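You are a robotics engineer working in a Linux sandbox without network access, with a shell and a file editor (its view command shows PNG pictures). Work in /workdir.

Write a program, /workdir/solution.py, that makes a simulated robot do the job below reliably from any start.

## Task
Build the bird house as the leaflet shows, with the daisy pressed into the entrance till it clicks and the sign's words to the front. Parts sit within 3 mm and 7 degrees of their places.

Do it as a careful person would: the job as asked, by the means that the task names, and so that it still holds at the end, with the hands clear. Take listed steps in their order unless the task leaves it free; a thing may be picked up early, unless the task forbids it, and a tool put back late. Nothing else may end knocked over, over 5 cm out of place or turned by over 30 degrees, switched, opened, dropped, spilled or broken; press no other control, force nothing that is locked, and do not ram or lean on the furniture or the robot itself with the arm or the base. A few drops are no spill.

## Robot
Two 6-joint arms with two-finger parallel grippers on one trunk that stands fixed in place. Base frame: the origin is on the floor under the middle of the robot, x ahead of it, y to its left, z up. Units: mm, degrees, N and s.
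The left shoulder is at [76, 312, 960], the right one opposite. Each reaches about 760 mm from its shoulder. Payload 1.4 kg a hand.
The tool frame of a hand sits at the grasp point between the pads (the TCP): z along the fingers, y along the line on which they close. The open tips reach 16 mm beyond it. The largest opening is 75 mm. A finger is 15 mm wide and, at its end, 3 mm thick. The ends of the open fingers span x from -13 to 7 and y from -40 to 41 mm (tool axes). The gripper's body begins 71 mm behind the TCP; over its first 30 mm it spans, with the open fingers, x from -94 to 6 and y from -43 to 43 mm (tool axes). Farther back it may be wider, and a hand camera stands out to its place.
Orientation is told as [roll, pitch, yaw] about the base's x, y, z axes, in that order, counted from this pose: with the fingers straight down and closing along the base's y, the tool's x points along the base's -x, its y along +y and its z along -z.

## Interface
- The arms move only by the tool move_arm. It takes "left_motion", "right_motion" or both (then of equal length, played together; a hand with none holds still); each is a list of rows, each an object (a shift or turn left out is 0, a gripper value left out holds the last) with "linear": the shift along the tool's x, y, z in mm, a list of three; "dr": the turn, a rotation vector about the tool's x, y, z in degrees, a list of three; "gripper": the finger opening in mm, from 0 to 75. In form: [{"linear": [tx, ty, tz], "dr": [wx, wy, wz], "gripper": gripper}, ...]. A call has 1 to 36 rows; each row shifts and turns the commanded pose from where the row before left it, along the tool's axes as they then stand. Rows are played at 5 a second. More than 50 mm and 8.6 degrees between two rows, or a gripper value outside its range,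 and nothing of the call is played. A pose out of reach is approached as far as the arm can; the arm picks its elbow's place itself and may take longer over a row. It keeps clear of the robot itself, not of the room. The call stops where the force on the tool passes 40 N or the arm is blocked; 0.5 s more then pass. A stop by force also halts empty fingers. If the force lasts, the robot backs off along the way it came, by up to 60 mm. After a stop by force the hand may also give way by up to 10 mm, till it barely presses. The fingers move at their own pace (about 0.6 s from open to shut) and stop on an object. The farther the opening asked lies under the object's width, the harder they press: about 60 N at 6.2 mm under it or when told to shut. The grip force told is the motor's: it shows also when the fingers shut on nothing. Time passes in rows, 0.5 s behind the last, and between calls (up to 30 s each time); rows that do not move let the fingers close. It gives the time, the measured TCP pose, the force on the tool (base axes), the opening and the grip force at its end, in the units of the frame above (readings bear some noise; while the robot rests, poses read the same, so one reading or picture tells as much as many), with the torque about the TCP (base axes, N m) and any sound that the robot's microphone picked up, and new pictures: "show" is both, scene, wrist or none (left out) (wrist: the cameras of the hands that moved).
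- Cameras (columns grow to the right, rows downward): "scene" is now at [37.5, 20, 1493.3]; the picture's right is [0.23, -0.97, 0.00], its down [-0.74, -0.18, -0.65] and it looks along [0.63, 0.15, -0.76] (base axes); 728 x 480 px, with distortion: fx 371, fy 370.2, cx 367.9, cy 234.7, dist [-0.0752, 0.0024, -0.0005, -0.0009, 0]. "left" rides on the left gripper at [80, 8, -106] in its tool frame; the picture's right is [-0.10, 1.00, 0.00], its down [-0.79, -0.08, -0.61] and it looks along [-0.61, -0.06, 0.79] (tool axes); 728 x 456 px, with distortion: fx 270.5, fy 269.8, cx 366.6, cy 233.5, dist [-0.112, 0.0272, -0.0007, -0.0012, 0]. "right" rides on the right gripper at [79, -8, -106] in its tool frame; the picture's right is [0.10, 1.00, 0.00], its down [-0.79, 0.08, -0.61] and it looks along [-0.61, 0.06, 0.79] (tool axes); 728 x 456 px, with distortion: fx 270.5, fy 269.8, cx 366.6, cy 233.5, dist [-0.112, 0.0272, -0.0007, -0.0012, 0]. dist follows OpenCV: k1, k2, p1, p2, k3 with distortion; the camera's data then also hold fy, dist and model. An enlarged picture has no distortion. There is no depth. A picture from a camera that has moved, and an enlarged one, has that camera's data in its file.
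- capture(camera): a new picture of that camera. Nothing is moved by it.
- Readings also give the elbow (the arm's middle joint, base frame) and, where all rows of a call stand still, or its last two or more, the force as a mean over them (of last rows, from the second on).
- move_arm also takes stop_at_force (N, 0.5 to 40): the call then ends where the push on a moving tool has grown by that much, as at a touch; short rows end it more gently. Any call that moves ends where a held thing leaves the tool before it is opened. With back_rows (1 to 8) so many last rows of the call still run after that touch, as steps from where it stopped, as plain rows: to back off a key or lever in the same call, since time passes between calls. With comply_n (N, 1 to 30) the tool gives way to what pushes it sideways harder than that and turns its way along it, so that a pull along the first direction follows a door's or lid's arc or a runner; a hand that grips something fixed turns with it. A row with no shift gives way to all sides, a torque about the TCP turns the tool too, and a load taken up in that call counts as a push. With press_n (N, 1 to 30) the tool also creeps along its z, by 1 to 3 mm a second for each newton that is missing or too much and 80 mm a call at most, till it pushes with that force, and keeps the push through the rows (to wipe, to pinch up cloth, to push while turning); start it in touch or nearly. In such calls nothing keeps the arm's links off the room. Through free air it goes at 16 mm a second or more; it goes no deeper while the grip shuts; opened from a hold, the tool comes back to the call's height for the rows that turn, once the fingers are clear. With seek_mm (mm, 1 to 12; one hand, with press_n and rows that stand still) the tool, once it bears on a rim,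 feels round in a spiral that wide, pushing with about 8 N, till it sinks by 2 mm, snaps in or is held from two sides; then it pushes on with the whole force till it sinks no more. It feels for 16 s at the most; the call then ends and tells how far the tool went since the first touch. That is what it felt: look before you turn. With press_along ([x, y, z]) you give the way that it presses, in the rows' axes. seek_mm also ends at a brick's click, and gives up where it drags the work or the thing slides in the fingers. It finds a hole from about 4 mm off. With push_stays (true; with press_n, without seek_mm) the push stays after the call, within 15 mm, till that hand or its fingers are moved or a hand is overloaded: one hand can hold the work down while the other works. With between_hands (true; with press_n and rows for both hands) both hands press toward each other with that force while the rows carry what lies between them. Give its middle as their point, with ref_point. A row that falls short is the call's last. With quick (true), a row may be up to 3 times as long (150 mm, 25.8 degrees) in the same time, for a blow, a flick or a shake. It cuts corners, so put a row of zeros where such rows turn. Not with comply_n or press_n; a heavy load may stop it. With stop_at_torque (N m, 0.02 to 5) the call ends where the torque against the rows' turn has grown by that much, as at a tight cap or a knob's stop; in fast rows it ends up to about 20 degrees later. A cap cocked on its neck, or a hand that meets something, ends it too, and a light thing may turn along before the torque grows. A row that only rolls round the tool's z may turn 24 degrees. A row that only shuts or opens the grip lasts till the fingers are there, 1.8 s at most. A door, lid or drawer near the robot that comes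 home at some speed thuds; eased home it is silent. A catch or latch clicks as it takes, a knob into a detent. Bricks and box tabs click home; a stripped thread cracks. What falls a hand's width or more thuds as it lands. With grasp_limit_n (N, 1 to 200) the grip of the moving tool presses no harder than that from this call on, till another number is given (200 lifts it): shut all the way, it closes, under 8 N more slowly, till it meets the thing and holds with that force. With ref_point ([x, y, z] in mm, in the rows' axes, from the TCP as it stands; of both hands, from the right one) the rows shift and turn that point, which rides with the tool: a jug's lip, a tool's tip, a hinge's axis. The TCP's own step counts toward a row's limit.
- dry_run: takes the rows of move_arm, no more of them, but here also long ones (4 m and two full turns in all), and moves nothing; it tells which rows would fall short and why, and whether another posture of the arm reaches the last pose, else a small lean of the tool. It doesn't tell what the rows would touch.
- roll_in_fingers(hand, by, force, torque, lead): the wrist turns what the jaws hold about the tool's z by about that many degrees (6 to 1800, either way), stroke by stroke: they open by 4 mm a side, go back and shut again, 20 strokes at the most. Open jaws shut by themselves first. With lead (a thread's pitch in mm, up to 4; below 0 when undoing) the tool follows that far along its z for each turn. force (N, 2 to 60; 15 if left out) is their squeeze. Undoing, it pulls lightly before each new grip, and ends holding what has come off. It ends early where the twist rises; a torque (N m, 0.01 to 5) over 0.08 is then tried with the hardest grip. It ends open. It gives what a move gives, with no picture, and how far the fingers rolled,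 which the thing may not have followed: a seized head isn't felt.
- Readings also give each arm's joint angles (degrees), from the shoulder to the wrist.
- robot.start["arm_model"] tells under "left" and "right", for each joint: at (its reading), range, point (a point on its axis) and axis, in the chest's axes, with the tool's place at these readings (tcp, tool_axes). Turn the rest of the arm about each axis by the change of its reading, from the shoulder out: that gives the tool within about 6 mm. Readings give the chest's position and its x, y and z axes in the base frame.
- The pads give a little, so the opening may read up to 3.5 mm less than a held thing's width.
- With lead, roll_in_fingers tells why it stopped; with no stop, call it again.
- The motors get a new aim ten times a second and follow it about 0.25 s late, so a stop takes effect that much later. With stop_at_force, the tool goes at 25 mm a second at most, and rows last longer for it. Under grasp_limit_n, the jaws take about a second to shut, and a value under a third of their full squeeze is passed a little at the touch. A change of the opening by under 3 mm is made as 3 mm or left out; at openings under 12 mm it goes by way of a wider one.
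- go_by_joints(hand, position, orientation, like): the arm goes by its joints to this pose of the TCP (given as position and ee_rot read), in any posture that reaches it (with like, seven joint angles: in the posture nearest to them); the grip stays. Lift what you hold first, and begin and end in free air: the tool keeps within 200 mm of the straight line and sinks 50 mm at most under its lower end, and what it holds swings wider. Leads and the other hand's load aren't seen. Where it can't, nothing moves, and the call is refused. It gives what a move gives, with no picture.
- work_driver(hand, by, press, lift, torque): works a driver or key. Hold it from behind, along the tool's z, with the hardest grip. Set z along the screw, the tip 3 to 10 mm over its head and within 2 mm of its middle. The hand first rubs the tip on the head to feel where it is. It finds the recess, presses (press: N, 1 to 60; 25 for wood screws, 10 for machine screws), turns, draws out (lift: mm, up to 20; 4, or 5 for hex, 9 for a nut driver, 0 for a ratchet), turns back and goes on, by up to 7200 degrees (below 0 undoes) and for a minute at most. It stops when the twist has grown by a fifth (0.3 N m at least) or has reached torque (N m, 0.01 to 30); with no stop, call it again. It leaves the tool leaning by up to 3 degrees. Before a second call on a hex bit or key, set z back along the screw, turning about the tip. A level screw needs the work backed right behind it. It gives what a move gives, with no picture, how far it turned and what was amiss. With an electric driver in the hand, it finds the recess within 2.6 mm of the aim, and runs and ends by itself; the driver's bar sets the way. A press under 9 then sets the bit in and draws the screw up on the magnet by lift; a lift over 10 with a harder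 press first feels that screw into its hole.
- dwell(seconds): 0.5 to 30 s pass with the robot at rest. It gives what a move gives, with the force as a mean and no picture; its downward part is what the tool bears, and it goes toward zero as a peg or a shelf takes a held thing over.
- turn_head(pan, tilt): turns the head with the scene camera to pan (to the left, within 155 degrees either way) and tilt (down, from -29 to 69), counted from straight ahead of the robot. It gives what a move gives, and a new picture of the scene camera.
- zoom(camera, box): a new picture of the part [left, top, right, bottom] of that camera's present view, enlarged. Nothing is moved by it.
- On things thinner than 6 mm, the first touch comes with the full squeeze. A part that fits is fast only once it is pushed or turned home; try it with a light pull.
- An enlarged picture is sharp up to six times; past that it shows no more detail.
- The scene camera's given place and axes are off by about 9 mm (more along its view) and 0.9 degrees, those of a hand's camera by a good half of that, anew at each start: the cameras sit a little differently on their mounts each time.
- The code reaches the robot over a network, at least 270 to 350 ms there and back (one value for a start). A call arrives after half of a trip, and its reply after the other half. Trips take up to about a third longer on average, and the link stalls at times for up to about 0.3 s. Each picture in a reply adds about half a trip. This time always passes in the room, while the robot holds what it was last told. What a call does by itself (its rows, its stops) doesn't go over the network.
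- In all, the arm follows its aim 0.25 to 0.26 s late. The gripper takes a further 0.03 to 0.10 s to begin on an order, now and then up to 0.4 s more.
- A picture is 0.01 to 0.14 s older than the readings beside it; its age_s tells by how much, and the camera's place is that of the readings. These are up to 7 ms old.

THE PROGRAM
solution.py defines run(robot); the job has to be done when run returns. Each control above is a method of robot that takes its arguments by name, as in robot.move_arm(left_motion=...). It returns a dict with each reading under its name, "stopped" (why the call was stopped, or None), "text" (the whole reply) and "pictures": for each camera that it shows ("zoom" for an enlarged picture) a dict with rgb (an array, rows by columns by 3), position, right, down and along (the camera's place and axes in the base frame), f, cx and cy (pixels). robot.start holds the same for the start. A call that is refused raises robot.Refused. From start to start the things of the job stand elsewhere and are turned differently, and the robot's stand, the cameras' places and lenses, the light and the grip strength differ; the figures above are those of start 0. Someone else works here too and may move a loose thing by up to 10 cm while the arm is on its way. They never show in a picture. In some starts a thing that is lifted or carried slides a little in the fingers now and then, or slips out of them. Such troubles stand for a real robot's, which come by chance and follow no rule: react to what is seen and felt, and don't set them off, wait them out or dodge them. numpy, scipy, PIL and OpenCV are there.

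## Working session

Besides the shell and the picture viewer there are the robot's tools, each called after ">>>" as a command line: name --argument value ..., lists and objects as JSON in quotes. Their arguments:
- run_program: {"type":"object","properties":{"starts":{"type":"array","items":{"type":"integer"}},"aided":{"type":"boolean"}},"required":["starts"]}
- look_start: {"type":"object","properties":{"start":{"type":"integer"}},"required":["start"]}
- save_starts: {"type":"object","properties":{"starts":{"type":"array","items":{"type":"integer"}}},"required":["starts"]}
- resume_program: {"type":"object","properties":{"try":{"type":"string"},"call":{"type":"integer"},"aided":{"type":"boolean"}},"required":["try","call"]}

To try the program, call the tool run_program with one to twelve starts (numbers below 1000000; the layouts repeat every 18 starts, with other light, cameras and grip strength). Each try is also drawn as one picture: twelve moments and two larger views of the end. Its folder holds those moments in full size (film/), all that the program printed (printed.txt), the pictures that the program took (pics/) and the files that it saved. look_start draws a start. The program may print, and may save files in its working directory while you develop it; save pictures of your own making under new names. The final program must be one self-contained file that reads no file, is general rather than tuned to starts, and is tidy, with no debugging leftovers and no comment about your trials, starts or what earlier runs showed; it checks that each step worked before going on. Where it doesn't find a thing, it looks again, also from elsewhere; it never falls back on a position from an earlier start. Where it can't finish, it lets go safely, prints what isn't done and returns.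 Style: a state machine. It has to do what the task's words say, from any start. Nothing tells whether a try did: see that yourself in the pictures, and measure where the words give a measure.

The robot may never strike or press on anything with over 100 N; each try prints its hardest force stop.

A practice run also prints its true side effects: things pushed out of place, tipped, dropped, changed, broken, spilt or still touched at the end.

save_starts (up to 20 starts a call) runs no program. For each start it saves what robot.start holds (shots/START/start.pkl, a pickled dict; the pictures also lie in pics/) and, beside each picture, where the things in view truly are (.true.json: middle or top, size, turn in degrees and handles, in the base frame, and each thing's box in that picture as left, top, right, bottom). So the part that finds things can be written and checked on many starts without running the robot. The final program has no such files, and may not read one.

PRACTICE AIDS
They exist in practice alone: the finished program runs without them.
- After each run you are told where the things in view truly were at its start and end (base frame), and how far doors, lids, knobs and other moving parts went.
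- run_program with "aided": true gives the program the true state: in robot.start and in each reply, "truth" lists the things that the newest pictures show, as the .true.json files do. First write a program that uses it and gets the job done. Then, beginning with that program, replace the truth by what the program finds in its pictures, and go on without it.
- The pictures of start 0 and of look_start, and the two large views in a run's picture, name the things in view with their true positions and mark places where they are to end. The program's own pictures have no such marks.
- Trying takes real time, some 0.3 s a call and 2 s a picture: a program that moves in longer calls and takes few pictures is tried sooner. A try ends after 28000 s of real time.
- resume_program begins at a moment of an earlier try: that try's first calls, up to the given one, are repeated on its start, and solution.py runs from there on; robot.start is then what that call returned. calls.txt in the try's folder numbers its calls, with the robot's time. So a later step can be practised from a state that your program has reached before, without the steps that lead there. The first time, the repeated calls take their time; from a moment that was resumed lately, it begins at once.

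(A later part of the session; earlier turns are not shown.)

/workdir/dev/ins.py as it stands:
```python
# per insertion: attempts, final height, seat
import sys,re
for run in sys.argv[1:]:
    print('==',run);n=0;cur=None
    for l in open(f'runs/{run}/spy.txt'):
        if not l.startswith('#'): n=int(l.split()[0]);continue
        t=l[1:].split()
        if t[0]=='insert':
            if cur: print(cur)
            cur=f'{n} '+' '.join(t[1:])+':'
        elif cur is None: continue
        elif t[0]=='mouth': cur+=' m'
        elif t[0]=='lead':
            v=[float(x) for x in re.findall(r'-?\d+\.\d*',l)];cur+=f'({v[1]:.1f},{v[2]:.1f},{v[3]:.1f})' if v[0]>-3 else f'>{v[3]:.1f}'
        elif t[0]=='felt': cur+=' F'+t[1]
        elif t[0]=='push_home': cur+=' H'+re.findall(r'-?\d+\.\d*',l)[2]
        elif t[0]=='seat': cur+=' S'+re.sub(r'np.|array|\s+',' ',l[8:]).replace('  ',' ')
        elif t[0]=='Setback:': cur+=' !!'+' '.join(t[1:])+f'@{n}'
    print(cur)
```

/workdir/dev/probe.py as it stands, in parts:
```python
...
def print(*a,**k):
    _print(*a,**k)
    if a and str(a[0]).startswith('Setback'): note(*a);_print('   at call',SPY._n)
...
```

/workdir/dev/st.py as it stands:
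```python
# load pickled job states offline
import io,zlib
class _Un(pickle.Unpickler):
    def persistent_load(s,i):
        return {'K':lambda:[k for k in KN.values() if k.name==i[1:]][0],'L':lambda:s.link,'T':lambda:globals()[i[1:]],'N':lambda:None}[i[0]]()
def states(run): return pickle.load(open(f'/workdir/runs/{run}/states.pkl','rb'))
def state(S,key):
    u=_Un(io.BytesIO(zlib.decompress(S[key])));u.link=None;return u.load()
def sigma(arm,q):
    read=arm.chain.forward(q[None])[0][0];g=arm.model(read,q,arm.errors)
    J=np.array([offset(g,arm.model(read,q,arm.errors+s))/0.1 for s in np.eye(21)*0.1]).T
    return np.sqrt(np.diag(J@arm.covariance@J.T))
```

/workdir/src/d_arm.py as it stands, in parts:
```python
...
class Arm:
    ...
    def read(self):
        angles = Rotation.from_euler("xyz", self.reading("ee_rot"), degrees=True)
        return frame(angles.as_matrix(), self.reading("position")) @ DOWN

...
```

View /workdir/runs/028_start21/film.png

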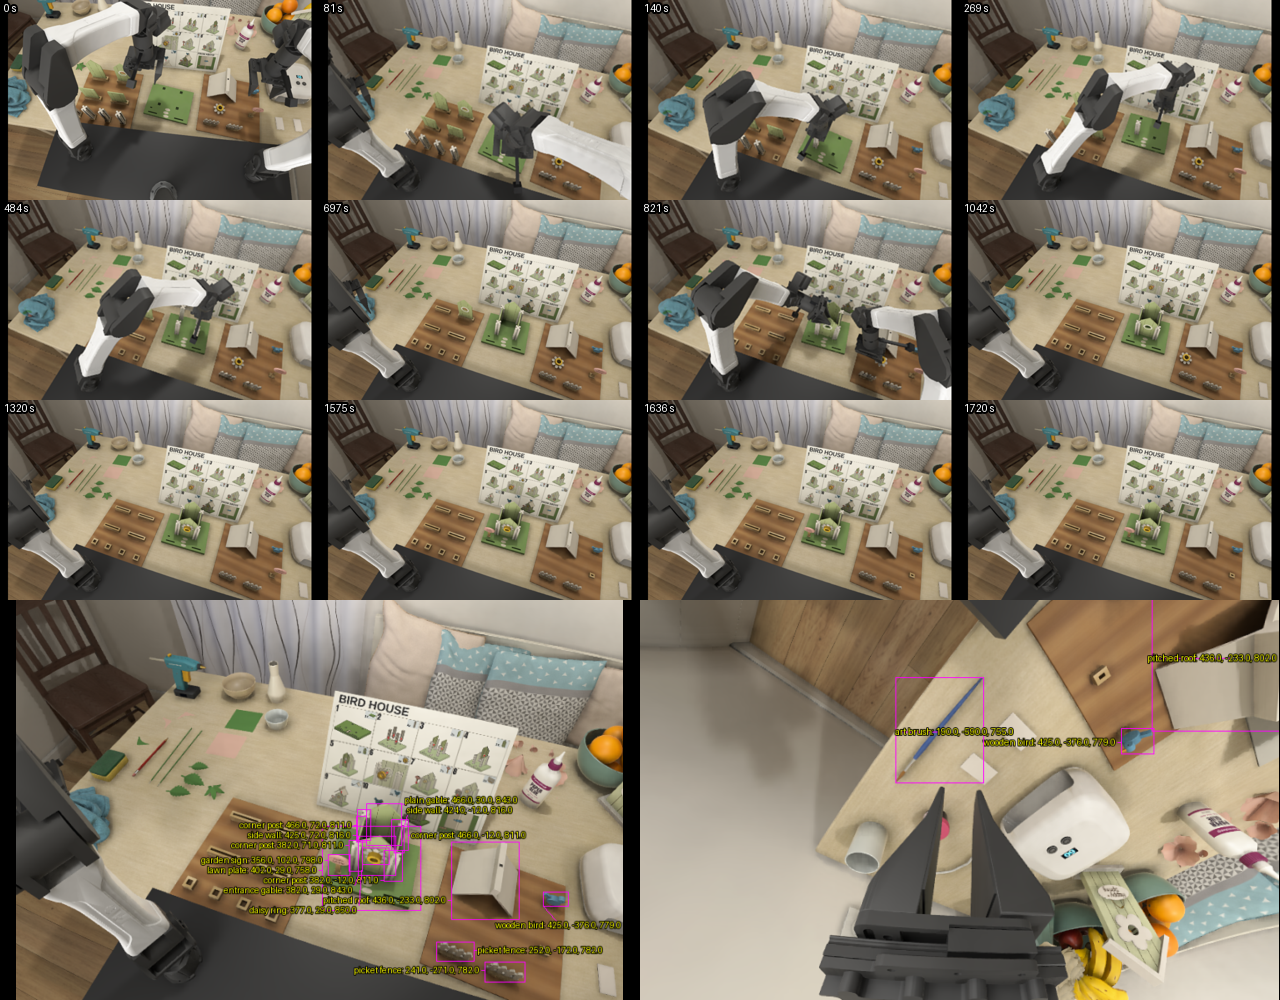

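```bash
cd /workdir && python - <<'P'
exec(open('/workdir/dev/off.py').read());exec(open('/workdir/dev/st.py').read())
for run,cs in (('028_start4',(486,)),('028_start11',(85,87,88,95))):
    S,PL=states(run)
    for p in PL:
        if p[0] in cs: print(run,p[0],p[4])
P
python dev/ins.py 028_start21 028_start25 028_start44 028_start4 028_start6 2>&1 | cut -c1-230
```

```text
028_start4 486 [ 37.6  53.4  15.2  88.1 109.8  39.1]
028_start11 85 [ 28.6  45.4  43.4  81.6  86.  -16.8]
028_start11 87 [ 28.5  47.9  34.8  87.6  85.9 -16.8]
028_start11 88 [ 28.5  48.6  32.7  88.9  86.  -16.8]
028_start11 95 [ 28.5  44.3  36.6  87.4  85.9 -16.9]
== 028_start21
62 post 3 L20/20: m m(0.2,0.4,-2.6)>-4.9 H0.3 S ( True_, ([ 0.1, -0.1, -0.4, -0.2, -0.1, -0.9]))  m
126 post 0 L20/20: m m(0.3,0.2,-3.4)>-5.3 H2.6 S ( True_, ([ 0. , -0.2, -0.3, 0.1, -0.2, -0.3]))  m
163 post 1 L20/20: m m(-1.2,-0.4,-0.3) F[0.0,0.0,-0.3] m F[0.0,0.0,-0.6] F[0.0,0.0,-0.6] m F[0.0,0.0,-0.5](0.5,0.5,-2.1)>-3.4 H0.1 S ( True_, ([-0. , -0.1, -0.6, 0.1, 0.5, -0.3]))  m
211 post 2 L20/20: m m(-1.3,-2.0,-0.5) F[0.0,0.0,-0.5] m F[0.0,0.0,-0.5](0.1,-0.7,-3.1)>-5.1 H0.1 S ( True_, ([ 0.2, -0. , 0.1, -0.1, 0. , -0.5]))  m
254 side wall 4 L4/30: m m(-0.2,0.5,-2.0)>-4.6 H0.5 S ( True_, ([-0. , 0. , 0.2, -0.3, -0.6, 0.2]))  m
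300 side wall 5 L4/30: m m m m(-0.1,-0.3,-3.1)>-5.3 H5.7 S ( True_, ([ 0.2, 0.1, 0.3, -0.3, -0.4, -0.7]))  m
353 plain gable 6 L71/30: m m(-1.9,-3.7,2.4) F[-0.0,-0.0,2.4] m F[0.0,0.0,1.8](-0.6,-2.0,0.1) F[0.1,1.2,1.9] m F[0.1,1.2,1.9] F[0.1,1.2,1.9] m F[0.1,1.1,1.7](-0.1,0.5,-4.3)>-6.2 H-0.4 S ( True_, ([ 0.6, 0.1, -0. , -0.3, 0.1, -0.5]
412 entrance gable 7 L4/20: m m(0.4,0.6,-0.5) F[0.0,0.0,-0.5] m F[0.0,-0.0,-0.4](0.4,0.7,-2.9)>-5.7 H-0.3 S ( True_, ([-0.2, 0.2, 0.2, -0. , -0.4, -0.8]))  !!the right arm was stopped on its way.@470 !!the right arm was stopped on
524 daisy None R30/0.0: m S ( True_, ([ 0.1, 0.8, 0.1, -0.7, -0.5, 0.5]))  !!the right arm was stopped on its way.@558 !!the right arm was stopped on its way.@576 m
600 daisy 8 R30/0.0: m m(-0.4,0.2,-3.1)>-5.1 S ( True_, ([ 0.7, -0.2, 0.2, -1. , -0.1, 0.4]))  m
645 sign 9 R6/10: m(-0.6,0.7,3.4) F[0.0,0.0,3.4] m F[0.0,0.0,3.4](-1.1,0.4,0.3) F[2.3,0.1,3.8] m F[1.9,0.1,3.3](-1.2,0.7,0.1) F[0.0,0.0,3.4] m F[0.0,0.0,3.5] F[0.0,0.0,3.5] m F[-0.0,-0.0,3.6](-0.2,0.4,0.3) F[2.3,0.1,3.9] m F[2.4,0
727 sign 9 R6/0.0: m(1.6,-1.5,-5.4)>-8.3 H2. S ( True_, ([-1.2, 0.5, 0.6, 0.8, 0.8, -0.2]))  !!the fence is not where it was.@751 !!the fence is not where it was.@762 !!the fence is not where it was.@773 !!the fence is not where i
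== 028_start25
63 post 3 L20/30: m m(0.3,0.9,-2.6)>-2.8 F[0.0,0.0,-2.8] m F[0.0,0.0,-2.3](-0.1,-0.7,0.3) F[1.5,-0.1,-2.0] m F[1.5,-0.1,-1.9] F[1.5,-0.1,-1.9] m F[1.6,-0.1,-2.1] F[1.6,-0.1,-2.1] m F[1.6,-0.1,-2.1](0.6,0.5,1.6) F[0.0,-0.0,-0.6] m 
166 post 0 L20/30: m m(0.6,0.1,-3.2)>-6.2 H1.2 S ( True_, ([-0.3, -0.2, -0.4, 0.1, 0. , 0.7]))  m
200 post 1 L20/30: m m(-0.5,0.2,-6.3)>-7.6 H-0. S ( True_, ([-0.3, -0.1, 0.2, 0. , -0.1, -0.6]))  m
238 post 2 L20/30: m m(0.2,0.4,-2.0)>-4.6 H0.3 S ( True_, ([-0.1, -0.1, -0.3, -0.1, -0. , 0.4]))  m
273 side wall 4 L4/30: m m m(0.6,-0.3,-2.4)>-6.5 H2.4 S ( True_, ([-0.1, 0.2, 0.1, -0.2, -0.8, 0. ]))  m
326 side wall 5 L4/30: m m(-1.0,-0.3,-3.5)>-4.5 H1.8 S ( True_, ([-0.2, -0.2, -0. , 0.1, -0.1, -0.5]))  m
377 plain gable 6 L71/40: m m(-0.6,-0.4,-1.3)>-4.5 H3.6 S ( True_, ([-0.5, 0.2, -0.1, 0.1, -0.3, 0.6]))  m
422 entrance gable 7 L71/30: m m(-0.8,0.9,-2.1)>-4.5 H1.8 S ( True_, ([-0.7, -0. , 0.4, 0.3, -0.1, -0.6]))  !!the daisy is not where it was.@462 !!the daisy is not where it was.@473 !!the daisy is not where it was.@484 !!the daisy
== 028_start44
61 post 2 L20/30: m m(-0.8,-0.8,-0.1) F[0.0,-0.0,-0.1] m F[0.0,0.0,-0.3] F[0.0,0.0,-0.3] m F[0.0,-0.0,-1.3](0.2,0.7,-6.2)>-7.3 H0. S ( True_, ([ 0.1, 0.1, -0.4, -0.1, -0.2, 0.3]))  m
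154 post 0 L20/30: m m m(0.4,0.1,-2.0)>-3.5 H1.1 S ( True_, ([-0.2, -0. , 0.3, -0. , -0.4, -0.5]))  m
194 post 1 L20/30: m m(0.2,-0.8,-1.8)>-6.1 H0.9 S ( True_, ([ 0.6, -0.1, 0.1, -0.1, -0.5, -0.1]))  m
230 post 3 L20/30: m m(-0.1,-1.2,-1.0)>-4.1 H0.5 S ( True_, ([-0. , 0.1, -0.2, -0.1, -0. , 0.4]))  m
267 side wall 4 L4/30: m(-0.2,-0.4,-2.6)>-4.5 H4.7 S ( True_, ([-0.2, 0.2, -0. , -0.3, -0.7, 0.1]))  m
311 side wall 5 L4/30: m m(-0.2,0.5,-1.9)>-4.4 H0.5 S ( True_, ([-0.2, 0.1, 0. , -0.5, -0.7, -0.1]))  m
361 plain gable 6 L71/40: m m(-0.2,-0.8,2.3) F[0.0,0.0,2.3] m F[0.0,0.0,2.9](0.2,-0.6,-3.1)>-7.5 H-2.4 S ( True_, ([-0. , -0.2, 0.1, 0.6, 0.3, -0.5]))  m
414 entrance gable 7 L71/40: m m(0.5,0.6,-2.1)>-4.7 H1.4 S ( True_, ([-0.5, -0.3, 0.2, 0.3, -0.2, -0.9]))  m
469 daisy 8 R30/-10: m m(0.4,0.9,-1.3)>-1.7 F[0.0,0.0,-1.7] m F[0.0,0.0,-0.6](0.0,0.1,0.2) F[0.1,-0.1,-0.4] m F[0.1,-0.1,-0.4](0.9,-0.5,-0.1) F[0.0,0.0,-0.4] m F[0.0,-0.0,-0.7](0.4,0.8,-0.1) F[0.2,-0.2,-0.7] m F[0.1,-0.1,-0.4](0.4
555 sign 9 R48/50: m m(0.3,0.5,-2.9)>-5.8 H0.6 S ( True_, ([ 0.2, 0.2, 0.2, -1.1, 0.3, 0.7]))  m
590 fence 10 R64/40: m m(-0.1,-0.4,-3.0)>-6.0 H0.2 S ( True_, ([ 0.5, -0.5, 0.1, -1.8, -0.1, -0.2]))  m
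624 fence 11 R64/40: m m(0.5,-0.0,-1.5)>-5.8 H0.3 S ( True_, ([ 0.2, -0.1, -0.2, -0.2, 0.2, -0.6]))  m
657 roof 12 R14/40: m(-1.7,-0.4,-2.4)>-3.9 H2.3 S ( False_, ([-0.5, -2.9, 0.2, 0.4, 0.1, -0.4]))  S ( True_, ([-0.3, -1.4, -0.3, 0.4, 0.2, 0.3]))  m
696 bird 13 R14/50: m m m(0.0,0.4,-3.8)>-5.3 H-0. S ( True_, ([-0.3, 1.7, -0.6, -0.8, 0.8, 0.7])) 
== 028_start4
60 post 3 L20/20: m m(-0.4,0.7,-0.6)>-0.8 F[0.0,0.0,-0.8] m F[0.0,0.0,-0.8](-0.1,-0.8,-2.4)>-5.7 H0.5 S ( True_, ([-0. , 0.4, -0.4, -0.1, 0.2, 0. ]))  m
101 post 0 L20/20: m(-0.1,-0.7,-1.2)>-2.2 F[-0.0,0.0,-2.2] m F[-0.0,0.0,-1.4](0.7,0.4,-1.6)>-3.6 H4. S ( True_, ([-0.3, -0.2, -0.3, -0.1, 0.1, 0.2]))  m
142 post 1 L20/20: m m(0.3,-0.2,-2.3)>-5.6 H-0.2 S ( True_, ([-0.2, 0. , -0.2, -0.1, -0.1, 0.1]))  m
176 post 2 L20/30: m m(-0.5,-0.3,-0.2) F[0.0,-0.0,-0.2] m F[0.0,0.0,-0.5](1.0,0.1,0.0) F[0.4,-0.0,-0.4] m F[-0.1,0.0,0.2](-0.5,-0.6,0.5) F[0.0,-0.0,0.7] m F[0.0,0.0,0.5](0.2,0.5,-0.6) F[-0.4,0.0,0.5] m F[-0.3,0.0,0.3](0.8,0.7,-0.4
265 side wall 4 L4/30: m(-0.6,-1.4,-2.9)>-4.5 H0.6 S ( True_, ([-0. , 0. , 0.2, -0.2, -0.9, 0.2]))  m
308 side wall 5 L4/30: m m m m m m m(6.1,-0.4,6.1) F[0.0,0.0,6.1] m F[0.0,0.0,5.9] F[0.0,0.0,5.9] m F[0.0,0.0,5.6](2.2,-1.6,-0.1) F[0.0,0.0,5.6] m F[0.0,-0.0,5.8] F[0.0,-0.0,5.8] m F[-0.0,0.0,5.6](3.6,-1.7,-0.7)>-0.8 F[0.0,0.0,5.5
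421 side wall 5 L4/0.0: m(6.6,-4.7,4.2) F[0.0,0.0,4.2] m F[0.0,0.0,4.3](2.1,-2.4,-0.0) F[-3.9,0.1,4.3] m F[-3.9,0.0,4.4](0.8,-0.5,-0.5) F[0.0,0.0,4.4] m F[0.0,0.0,4.5] F[0.0,0.0,4.5] m F[0.0,0.0,4.5](2.3,-1.9,-0.0) F[-4.0,0.1,4.5]
495 plain gable 6 L71/0.0: m(-1.7,-2.0,0.8) F[-0.0,-0.0,0.8] m F[-0.0,0.0,0.8](-2.3,-2.0,0.4) F[0.0,0.9,1.2] m F[-0.1,-2.6,-3.6] F[-0.1,-2.6,-3.6] m F[0.0,0.0,-5.7] F[0.0,0.0,-5.7] m F[-0.0,0.0,-4.6](0.4,-0.1,-1.9)>-4.4 H0.3 S ( T
560 entrance gable 7 L4/30: m m(-0.0,-0.3,-1.7)>-4.6 H3.1 S ( True_, ([-0.2, 0. , 0.2, -0.1, -0.6, -0.1]))  !!the right arm was stopped on its way.@608 !!the right arm was stopped on its way.@625 !!the right arm was stopped on its
654 daisy None R30/0.0: m S ( False_, ([-1.9, 0.9, -3.9, -0.6, -0.6, 0.4]))  S ( True_, ([-0.4, 0.7, -2.5, -0.4, -0.4, 0.4]))  !!the right arm was stopped on its way.@689 !!the right arm was stopped on its way.@708 !!the right arm
738 daisy None R30/0.0: m S False  S False  !!the daisy is not to be seen in its place.@750
== 028_start6
62 post 3 L20/20: m m(0.1,0.3,-4.7)>-5.7 H-0.4 S ( True_, ([-0.1, 0.1, -0.7, 0.1, -0. , 0.6]))  m
129 post 0 L20/30: m m(-0.1,-0.7,-2.1)>-4.3 H-0.1 S ( True_, ([-0.1, -0. , -0.6, 0.2, 0.5, 0.3]))  m
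164 post 1 L20/20: m m(-0.2,-0.8,-1.8)>-2.5 F[-0.0,0.0,-2.5] m F[0.0,-0.0,-2.9](-1.4,0.1,1.8) F[0.7,-0.0,-1.1] m F[0.8,-0.0,-1.3](-0.2,0.1,-2.4)>-6.5 H0.7 S ( True_, ([ 0.1, -0.2, -0.5, 0. , 0.5, -0.3]))  m
213 post 2 L20/30: m m m(0.9,-0.2,-2.4)>-5.5 H0.1 S ( True_, ([ 0.1, 0.1, -0.3, 0. , 0.4, 0.1]))  m
256 side wall 4 L4/30: m(-0.1,0.3,-0.9)>-2.8 F[0.0,0.0,-2.8] m F[0.0,-0.0,-2.8](1.6,-2.9,2.8) F[0.0,-0.0,-0.0] m F[-0.4,0.0,0.5](-1.2,0.5,-4.9)>-8.2 H0.3 S ( True_, ([-0.1, 0. , 0.1, -0. , -0.8, -0.4]))  m
309 side wall 5 L4/20: m m(0.4,-1.0,2.3) F[0.0,-0.0,2.3] m F[-0.0,0.0,2.3](0.5,0.1,-2.2)>-5.6 H-0.8 S ( True_, ([-0. , 0.1, 0.1, -0.4, -0.4, -0.2]))  m
359 plain gable 6 L71/30: m m(-0.5,0.0,-2.2)>-5.8 H5.2 S ( True_, ([ 0.6, 0.1, -0.1, 0. , 0. , -0.5]))  m
401 entrance gable 7 L4/30: m(1.0,0.5,-2.4)>-5.5 H1. S ( True_, ([-0.2, -0. , 0.3, 0.3, -0.7, 0.2]))  m
452 daisy 8 R30/-20: m m(-0.1,0.4,-3.2)>-5.9 S ( True_, ([-1. , -0.6, 0.4, -1.4, 0.1, -0. ]))  m
498 sign 9 R6/10: m m(-2.0,0.2,2.3) F[0.0,0.0,2.3] m F[0.0,-0.0,1.8] F[0.0,-0.0,1.8] m F[0.0,0.0,1.9] F[0.0,0.0,1.9] m F[0.0,0.0,2.1](1.2,0.1,-4.6)>-5.7 H2.2 S ( True_, ([ 0.2, -0. , 0. , 0.2, 0.4, -0.2]))  m
545 fence None R5/30: m m(-0.1,0.1,0.6) F[0.0,0.0,0.6] m F[0.0,0.0,0.8](0.5,-0.8,0.0) F[1.1,0.0,0.8] m F[1.4,0.1,1.1](-0.5,-0.9,-1.6)>-5.7 H0.2 S ( True_, ([ 0.2, 0.1, 0.4, -0.1, -0.1, -0.1]))  m
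590 fence 10 R64/40: m m(0.2,-0.5,-2.9)>-5.5 H0.2 S ( True_, ([ 0.5, -0.1, 0.2, -1.2, -0. , 0.6]))  m
624 fence 11 R5/30: m m(-0.8,-0.5,-0.6)>-0.5 F[0.0,0.0,-0.5] m F[-0.0,0.0,-0.0] F[-0.0,0.0,-0.0] m F[0.0,0.0,-0.4](0.8,0.3,-3.3)>-7.1 H0.6 S ( True_, ([ 0.1, 0.1, -0.1, 0.3, 0.1, 0.2]))  m
668 roof 12 R14/30: m(-0.0,0.2,-3.0)>-6.7 H3.5 S ( True_, ([-0.9, -1.7, 0.2, -0.6, -0.1, 0.2]))  m
701 bird 13 R53/40: m m m(0.5,0.6,-0.5) F[-0.0,-0.0,-0.5] m F[-0.0,0.0,-0.4] F[-0.0,0.0,-0.4] m F[-0.0,0.0,-0.6](0.0,1.1,-1.4)>-5.4 H1.9 S ( True_, ([1.1, 1.5, 0.4, 0. , 0.5, 1.5])) 
```

```bash
cd /workdir && wc -l src/*.py && cat src/a_geometry.py src/b_vision.py
```

```text
   233 src/a_geometry.py
   232 src/b_vision.py
   196 src/c_parts.py
   298 src/d_arm.py
   209 src/e_plan.py
   382 src/f_scene.py
   464 src/g_hand.py
   205 src/h_job.py
  2219 total
import collections
import dataclasses
import functools
import itertools
import re

import cv2
import numpy as np
from scipy.spatial.transform import Rotation

X, Y, Z = np.eye(3)


class Trouble(Exception):
    """Something is not as it should be; the job goes on from a new look at the table."""


# ---------------------------------------------------------------- poses (4 x 4 matrices, mm and degrees)

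def frame(rotation=None, place=(0, 0, 0)):
    T = np.eye(4)
    if rotation is not None:
        T[:3, :3] = rotation
    T[:3, 3] = place
    return T


def shift(*v):
    return frame(None, np.ravel(v))


def turn(vector):
    """The pose that turns by a rotation vector."""
    return frame(cv2.Rodrigues(np.radians(np.asarray(vector, float)))[0])


def standing(x, y, z, yaw):
    return shift(x, y, z) @ turn(Z * yaw)


def inv(T):
    return frame(T[:3, :3].T, -T[:3, :3].T @ T[:3, 3])


def apply(T, points):
    return np.asarray(points, float) @ T[:3, :3].T + T[:3, 3]


def rotvec(T):
    return Rotation.from_matrix(T[:3, :3]).as_rotvec(degrees=True)


def yaw_of(T):
    return np.degrees(np.arctan2(T[1, 0], T[0, 0]))


def wrap(angle, period=360):
    return (angle + period / 2) % period - period / 2


def norm(v):
    return np.linalg.norm(v, axis=-1)


def unit(v):
    return v / np.maximum(norm(v), 1e-9)[..., None]


def nudge(six):
    """The pose of a small shift (first three) and turn (last three)."""
    return shift(six[:3]) @ turn(six[3:])


def offset(A, B):
    """The shift and turn from A to B, in A's axes."""
    D = inv(A) @ B
    return np.r_[D[:3, 3], rotvec(D)]


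def between(A, B, share):
    return A @ nudge(offset(A, B) * share)


def about(point, T):
    """The motion T, done about a point."""
    return shift(point) @ T @ shift(-np.asarray(point, float))


DOWN = frame(np.diag([-1.0, 1.0, -1.0]))


def tool_pose(place, yaw=0.0, tilt=0.0):
    """The fingers point down, tilted about their closing line toward the heading yaw."""
    return standing(*place, yaw) @ turn(-Y * tilt) @ DOWN


# ---------------------------------------------------------------- shapes

def rectangle(w, h, x=0.0, y=0.0):
    return np.array([(-1, -1), (1, -1), (1, 1), (-1, 1)]) * (w / 2, h / 2) + (x, y)


def oval(w, h, x=0.0, y=0.0, corners=32):
    a = np.arange(corners) * 2 * np.pi / corners
    return np.c_[np.cos(a) * w / 2 + x, np.sin(a) * h / 2 + y]


def ring(outer, inner):
    a, b = oval(outer, outer), oval(inner, inner)
    return np.r_[a, a[:1], b[:1], b[::-1]]


class Prism:
    """An outline (anticlockwise) drawn out along the z of its own pose; one with no depth is a flat mark."""

    def __init__(self, outline, low, high, pose=None, fillet=0.0):
        self.outline, self.low, self.high, self.fillet = np.asarray(outline, float), low, high, fillet
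        self.pose = np.eye(4) if pose is None else pose
        self.back = inv(self.pose)

    def moved(self, pose):
        return Prism(self.outline, self.low, self.high, pose @ self.pose, self.fillet)

    def edges(self):
        """Rows of start, end and the normals of the two faces that meet there."""
        a = self.outline
        b = np.roll(a, -1, 0)
        n = len(a)
        out = np.c_[unit((b - a)[:, ::-1] * (1, -1)), np.zeros(n)]
        up = np.tile(Z, (n, 1))
        a0, b0, a1, b1 = (np.c_[p, np.full(n, z)] for z in (self.low, self.high) for p in (a, b))
        rows = [(a1, b1, up, up)] if self.low == self.high else [
            (a1, b1, up, out), (a0, b0, -up, out), (a0, a1, out, np.roll(out, 1, 0))]
        rows = np.concatenate([np.stack(r, 1) for r in rows]) @ self.pose[:3, :3].T
        rows[:, :2] += self.pose[:3, 3]
        return rows

    def depth(self, points):
        """Roughly the distance of points from the surface, below 0 inside."""
        p = apply(self.back, points)
        a = self.outline
        e = np.roll(a, -1, 0) - a
        d = p[:, None, :2] - a
        t = np.clip((d * e).sum(2) / (e * e).sum(1), 0, 1)
        side = norm(d - t[..., None] * e).min(1) * np.where(self.holds(p[:, :2]), -1, 1)
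        end = np.maximum(self.low - p[:, 2], p[:, 2] - self.high)
        return np.hypot(np.maximum(side, 0), np.maximum(end, 0)) + np.minimum(np.maximum(side, end), 0)

    def holds(self, p):
        a, b = self.outline, np.roll(self.outline, -1, 0)
        spans = (a[:, 1] > p[:, 1:]) != (b[:, 1] > p[:, 1:])
        slope = (b[:, 0] - a[:, 0]) / (b[:, 1] - a[:, 1] + 1e-12)
        return (spans & (p[:, :1] < a[:, 0] + (p[:, 1:] - a[:, 1]) * slope)).sum(1) % 2 == 1

    def hides(self, eye, points):
        """Which points it hides from the eye."""
        eye, p = apply(self.back, eye), apply(self.back, points)
        ray = p - eye
        dz = np.where(np.abs(ray[:, 2]) < 1e-9, 1e-9, ray[:, 2])
        t = np.sort(np.c_[(self.low - eye[2]) / dz, (self.high - eye[2]) / dz], 1).clip(0, 1)
        near, far = (eye[:2] + ray[:, :2] * t[:, k:k + 1] for k in (0, 1))
        a = self.outline
        hit = (t[:, 1] > t[:, 0]) & (np.maximum(near, far) > a.min(0)).all(1)
        hit &= (np.minimum(near, far) < a.max(0)).all(1)
        if hit.any():
            near, way = near[hit], (far - near)[hit]
            e = np.roll(a, -1, 0) - a
            d = a - near[:, None]
            cross = way[:, :1] * e[:, 1] - way[:, 1:] * e[:, 0] + 1e-12
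            s = (d[..., 0] * e[:, 1] - d[..., 1] * e[:, 0]) / cross
            u = (d[..., 0] * way[:, 1:] - d[..., 1] * way[:, :1]) / cross
            hit[hit] = ((s >= 0) & (s <= 1) & (u >= 0) & (u <= 1)).any(1) | self.holds(near)
        return hit


def block(w, d, low, high, x=0.0, y=0.0):
    return Prism(rectangle(w, d, x, y), low, high)


UPRIGHT = turn(X * 90)


def slab(outline, thick, y=0.0, fillet=0.0):
    """An outline in x and z, with its thickness along y."""
    return Prism(outline, -y - thick / 2, -y + thick / 2, UPRIGHT, fillet)


def mark(outline, height, pose=None):
    return Prism(outline, height, height, pose)


class Shape:
    """A rigid thing: solid prisms and flat marks, with points spread along all its edges.

    A blunt or filleted edge shows only where it is part of the silhouette.
    """

    def __init__(self, solids, marks=(), spacing=3.0):
        self.solids, self.marks = list(solids), list(marks)
        rows = np.concatenate([p.edges() for p in self.solids + self.marks])
        fillet = np.concatenate([np.full(len(p.edges()), p.fillet) for p in self.solids + self.marks])
        lengths = norm(rows[:, 1] - rows[:, 0])
        bend = (rows[:, 2] * rows[:, 3]).sum(1)
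        rounded = ((bend > 0.75) | (fillet > 0)) & (bend < 0.999999)
        counts = np.maximum(np.where((lengths > 3.5) & (spacing < 4), 3, 1), np.round(lengths / spacing)).astype(int)
        edge = np.repeat(np.arange(len(rows)), counts)
        share = np.concatenate([(np.arange(n) + 0.5) / n for n in counts])
        a, b, n1, n2 = rows[edge].transpose(1, 0, 2)
        points = a + (b - a) * share[:, None]
        keep = np.ones(len(points), bool)
        for solid in self.solids:
            keep &= solid.depth(points + 0.05 * (n1 + n2)) > 0
        self.points, self.along = points[keep], unit(b - a)[keep]
        self.normals = np.stack([n1, n2], 1)[keep]
        self.share = (np.minimum(lengths / spacing, 1.5 * np.sqrt(lengths / spacing)) / counts)[edge][keep]
        self.rounded, self.fillet = rounded[edge][keep], fillet[edge][keep, None]
        self.cores = self.points - self.fillet * ((n1 + n2) / (1 + bend[edge, None]))[keep]
        self.middle = (self.points.min(0) + self.points.max(0)) / 2
        self.radius = norm(self.points - self.middle).max()

    def hides(self, pose, eye, points):
        back = inv(pose)
        eye, points = apply(back, eye), apply(back, points)
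        hidden = np.zeros(len(points), bool)
        ray = unit(points - eye)
        near = norm(np.cross(ray, self.middle - eye)) < self.radius + 1
        if near.any():
            hidden[near] = np.any([solid.hides(eye, points[near]) for solid in self.solids], 0)
        return hidden

    def distance(self, pose, points):
        points = apply(inv(pose), points)
        return np.min([solid.depth(points) for solid in self.solids], 0)


# ---------------------------------------------------------------- pictures and fitting shapes to them

# Turns the logarithms of red, green and blue into brightness and two colour contrasts, alike in any light.
TONES = np.float32([(1 / 3, 1 / 3, 1 / 3), (-2, 2, 0), (0.6, 0.6, -1.2)]).T


class View:
    """One picture with its camera."""

    def __init__(self, picture):
        self.rgb = np.asarray(picture["rgb"])
        self.height, self.width = self.rgb.shape[:2]
        axes = np.array([picture["right"], picture["down"], picture["along"]]).T
        self.pose = frame(Rotation.from_matrix(axes).as_matrix(), picture["position"])
        self.focal = np.array([picture["f"], picture.get("fy", picture["f"])])
        self.centre = np.array([picture["cx"], picture["cy"]])
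        self.dist = np.array(picture.get("dist", [0.0] * 5), float)
        self.layers = {}

    def pixels(self, points):
        """Where points, given in the camera's axes, show."""
        depth = np.maximum(points[..., 2], 1.0)
        x, y = (points[..., 0] / depth).clip(-2.5, 2.5), (points[..., 1] / depth).clip(-2.5, 2.5)
        k1, k2, p1, p2, k3 = self.dist
        r2 = x * x + y * y
        gain = 1 + r2 * (k1 + r2 * (k2 + r2 * k3))
        u = x * gain + 2 * p1 * x * y + p2 * (r2 + 2 * x * x)
        v = y * gain + 2 * p2 * x * y + p1 * (r2 + 2 * y * y)
        return np.stack([u, v], -1) * self.focal + self.centre

    def project(self, points):
        return self.pixels(apply(inv(self.pose), points))

    def rays(self, pixels):
        """The lines of sight through pixels, in the base frame."""
        p = (np.asarray(pixels, float).reshape(-1, 1, 2) - self.centre) / self.focal
        p = cv2.undistortPoints(p, np.eye(3), self.dist)[:, 0]
        return unit(np.c_[p, np.ones(len(p))]) @ self.pose[:3, :3].T

    def on_level(self, pixels, z):
        rays, eye = self.rays(pixels), self.pose[:3, 3]
        return eye + rays * ((z - eye[2]) / rays[:, 2])[:, None]

    def inside(self, pixels, margin=3):
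        return ((pixels > margin) & (pixels < (self.width - 1 - margin, self.height - 1 - margin))).all(-1)

    def soft(self, blur):
        if blur not in self.layers:
            self.layers[blur] = cv2.GaussianBlur(self.rgb.astype(np.float32), (0, 0), blur) + 25
        return self.layers[blur]

    def sample(self, image, pixels):
        shape = pixels.shape[:-1]
        flat = pixels.reshape(-1, 2).astype(np.float32)
        flat = np.pad(flat, ((0, -len(flat) % 512), (0, 0))).reshape(-1, 512, 2)
        values = cv2.remap(image, flat, None, cv2.INTER_LINEAR, borderMode=cv2.BORDER_REPLICATE)
        return values.reshape(-1, *image.shape[2:])[:int(np.prod(shape))].reshape(*shape, *image.shape[2:])


class Outline:
    """The edge points of a shape that a view shows, with the way in which they move in it."""

    def __init__(self, view, shape, pose, cover=(), only=None):
        self.view = view
        local = inv(view.pose) @ pose
        eye = inv(local)[:3, 3]
        sight = unit(eye - shape.points)
        facing = (shape.normals * sight[:, None]).sum(2)
        keep = (facing.max(1) > 0.02) & ~(shape.rounded & (facing.min(1) > 0))
        rim = np.cross(sight, shape.along)
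        keep &= norm(rim) > 0.15
        seen = apply(local, shape.points)
        keep &= view.inside(view.pixels(seen)) & (seen[:, 2] > 20)
        if only is not None:
            keep &= only(shape.points)
        index = np.flatnonzero(keep)
        lifted = shape.points[index] + 0.12 * shape.normals[index].sum(1) + 0.3 * sight[index]
        shown = ~shape.hides(np.eye(4), eye, lifted)
        lifted = apply(pose, lifted)
        for other, other_pose in cover:
            shown &= ~other.hides(other_pose, view.pose[:3, 3], lifted)
        index = index[shown]
        rim = unit(rim) * np.sign((rim * shape.normals.sum(1)).sum(1, keepdims=True))
        self.points = (shape.cores + shape.fillet * rim)[index]
        self.share, self.along = shape.share[index], shape.along[index]
        self.place(pose)

    def place(self, pose):
        local = inv(self.view.pose) @ pose
        self.pixels = self.view.pixels(apply(local, self.points))
        self.tangent = unit(self.view.pixels(apply(local, self.points + 0.2 * self.along)) - self.pixels)
        self.normal = self.tangent[:, ::-1] * (1, -1)
        self.local = local

    def moves(self, pose):
        """How far each point moves across its edge when the shape goes to another pose."""
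        pixels = self.view.pixels(apply(inv(self.view.pose) @ pose, self.points))
        return ((pixels - self.pixels) * self.normal).sum(1)

    def profile(self, reach, blur, step=1.0):
        """The strength of an edge at each distance across each point."""
        steps = np.arange(-round(reach / step) - 1, round(reach / step) + 2) * step
        across = self.pixels[:, None] + steps[:, None] * self.normal[:, None]
        image = self.view.soft(blur)
        rgb = sum(self.view.sample(image, across + k * blur * self.tangent[:, None]) for k in (-2, 0, 2)) / 3
        level = rgb.mean(1, keepdims=True) if reach < 16 else rgb[:, 1:-1]
        strength = norm((rgb[:, 2:] - rgb[:, :-2]) / level @ TONES) / (2 * step) * np.hypot(blur, 0.9) * 2.5
        return steps[1:-1], strength * self.view.inside(across[:, 1:-1], 1)

    def match(self, reach, blur):
        """For each point the distance to the likeliest edge, and how clear that edge is (0 to 1)."""
        step = max(0.5, blur / 2)
        steps, strength = self.profile(reach + step, blur, step)
        left, mid, right = strength[:, :-2], strength[:, 1:-1], strength[:, 2:]
        clear = mid ** 2 / (mid ** 2 + FAINT_EDGE ** 2)
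        merit = ((mid >= left) & (mid > right)) * clear * mid ** 0.25 * np.exp(-(steps[1:-1] / reach) ** 2)
        rows, best = np.arange(len(mid)), merit.argmax(1)
        left, mid, right = left[rows, best], mid[rows, best], right[rows, best]
        fine = (0.5 * (left - right) / np.minimum(left - 2 * mid + right, -1e-9)).clip(-1, 1)
        return steps[1:-1][best] + fine * step, clear[rows, best] * (merit[rows, best] > 0)


FAINT_EDGE = 0.07


class Fit:
    """Fits unknowns so that shapes meet the edges in pictures.

    Each item is (view, shape, a function from the unknowns to the shape's pose, what may cover it, which points
    count). The spread tells how far each unknown may lie from zero.
    """

    def __init__(self, items, spread):
        self.items = [tuple(item) + ((), None)[len(item) - 3:] for item in items]
        self.spread = np.array(spread, float)
        self.value = np.zeros(len(self.spread))
        self.support, self.shown, self.merit = 0.0, 0.0, -1.0

    def outlines(self):
        found = [(Outline(view, shape, pose(self.value), cover, only), pose)
                 for view, shape, pose, cover, only in self.items]
        return [(outline, pose) for outline, pose in found if len(outline.points)]

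    def slopes(self, outlines):
        steps = np.diag(np.minimum(self.spread, 1.0) * 0.02)
        return np.concatenate([np.array([outline.moves(pose(self.value + step)) / step.sum() for step in steps]).T
                               for outline, pose in outlines])

    def search(self, trials, blur):
        """Goes to that one of many changes of the unknowns at which most edges are met."""
        outlines = self.outlines()
        if not outlines:
            return self
        pick = slice(None, None, 1 + sum(len(o.points) for o, _ in outlines) // 500)
        moves = np.float32(self.slopes(outlines)[pick]) @ np.float32(trials).T / (blur / 2)
        reach = min(int(np.abs(moves).max()) + 1, 300)
        strength = np.concatenate([o.profile(reach * blur / 2, blur, blur / 2)[1] for o, _ in outlines])[pick]
        share = np.concatenate([o.share for o, _ in outlines])[pick]
        clear = strength / (strength + 3 * FAINT_EDGE)
        clear = (clear - cv2.blur(clear, (21, 1))) * share[:, None]
        columns = (moves + reach + 0.5).astype(int).clip(0, 2 * reach)
        merit = np.take_along_axis(clear, columns, 1).sum(0) / share.sum()
        merit -= 0.002 * (((self.value + trials) / self.spread) ** 2).sum(1)
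        self.value, self.merit = self.value + trials[merit.argmax()], merit.max()
        return self

    def refine(self, reaches=(8, 5, 3, 2, 2)):
        for reach in reaches:
            outlines = self.outlines()
            if not outlines:
                self.support, self.shown = 0.0, 0.0
                return self
            blur = 0.8 if reach < 4 else 1.4 if reach < 10 else 2.4
            gap, clear = np.concatenate([o.match(reach, blur) for o, _ in outlines], 1)
            share = np.concatenate([o.share for o, _ in outlines])
            slopes = self.slopes(outlines)
            change = np.zeros(len(self.value))
            for scale in reach * np.array([1.0, 0.6, 0.4, 0.3, 0.3]):
                rest = gap - slopes @ change
                weight = share * clear / (1 + (rest / scale) ** 2) ** 2 / (2 * scale) ** 2
                normal = slopes.T @ (slopes * weight[:, None]) + np.diag(self.spread ** -2)
                change = np.linalg.solve(normal, slopes.T @ (weight * gap) - self.value / self.spread ** 2)
            self.value = self.value + change
            met = share * clear * (np.abs(gap - slopes @ change) < 1.0)
            self.support, self.shown = met.sum() / max(share.sum(), 20), share.sum()
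        return self


def grid(*axes):
    """All combinations of values; each axis is (half its range, its step), or None for zero alone."""
    ranges = [[0.0] if axis is None else np.arange(-round(axis[0] / axis[1]), round(axis[0] / axis[1]) + 1) * axis[1]
              for axis in axes]
    return np.stack(np.meshgrid(*ranges, indexing="ij"), -1).reshape(-1, len(axes))


Sighting = collections.namedtuple("Sighting", "pose support shown")


def locate(views, shape, guesses, spread, span=None, cover=(), axes=None):
    """Fits a shape near a guessed pose, or near the best of several.

    It shifts and turns in the given axes, or else about its middle. The span is the grid that is searched in the
    first view; further views add detail.
    """
    def begin(guess):
        pivot = shift(apply(guess, shape.middle)) if axes is None else axes
        local = inv(pivot) @ guess
        fit = Fit([(views[0], shape, lambda v: pivot @ nudge(v) @ local, cover)], spread)
        return fit.search(trials, 2.0) if span else fit

    def finish(fit):
        fit.refine((10, 7, 5, 3, 2) if span else (5, 3, 2))
        fit.items = [(view, *fit.items[0][1:]) for view in views]
        fit.refine((5, 3, 2, 2) if len(views) > 1 else (2,))
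        return Sighting(fit.items[0][2](fit.value), fit.support, fit.shown)

    trials = grid(*span) if span else None
    fits = sorted(map(begin, np.reshape(guesses, (-1, 4, 4))), key=lambda fit: -fit.merit)
    return max(map(finish, fits[:4]), key=lambda seen: seen.support)


def better(likely, other, margin=0.1):
    """The likelier of two sightings, unless the other fits clearly better."""
    return other if other.support > likely.support + margin else likely


def across(view, pose, reach, step, swing, turn_step):
    """The span of shifts across the line of sight to a pose, and of turns about the upright."""
    along = np.abs(np.reshape(pose, (-1, 4, 4))[0, :3, 3] - view.pose[:3, 3]).argmax()
    return *[None if axis == along else (reach, step) for axis in range(3)], None, None, (swing, turn_step)
```

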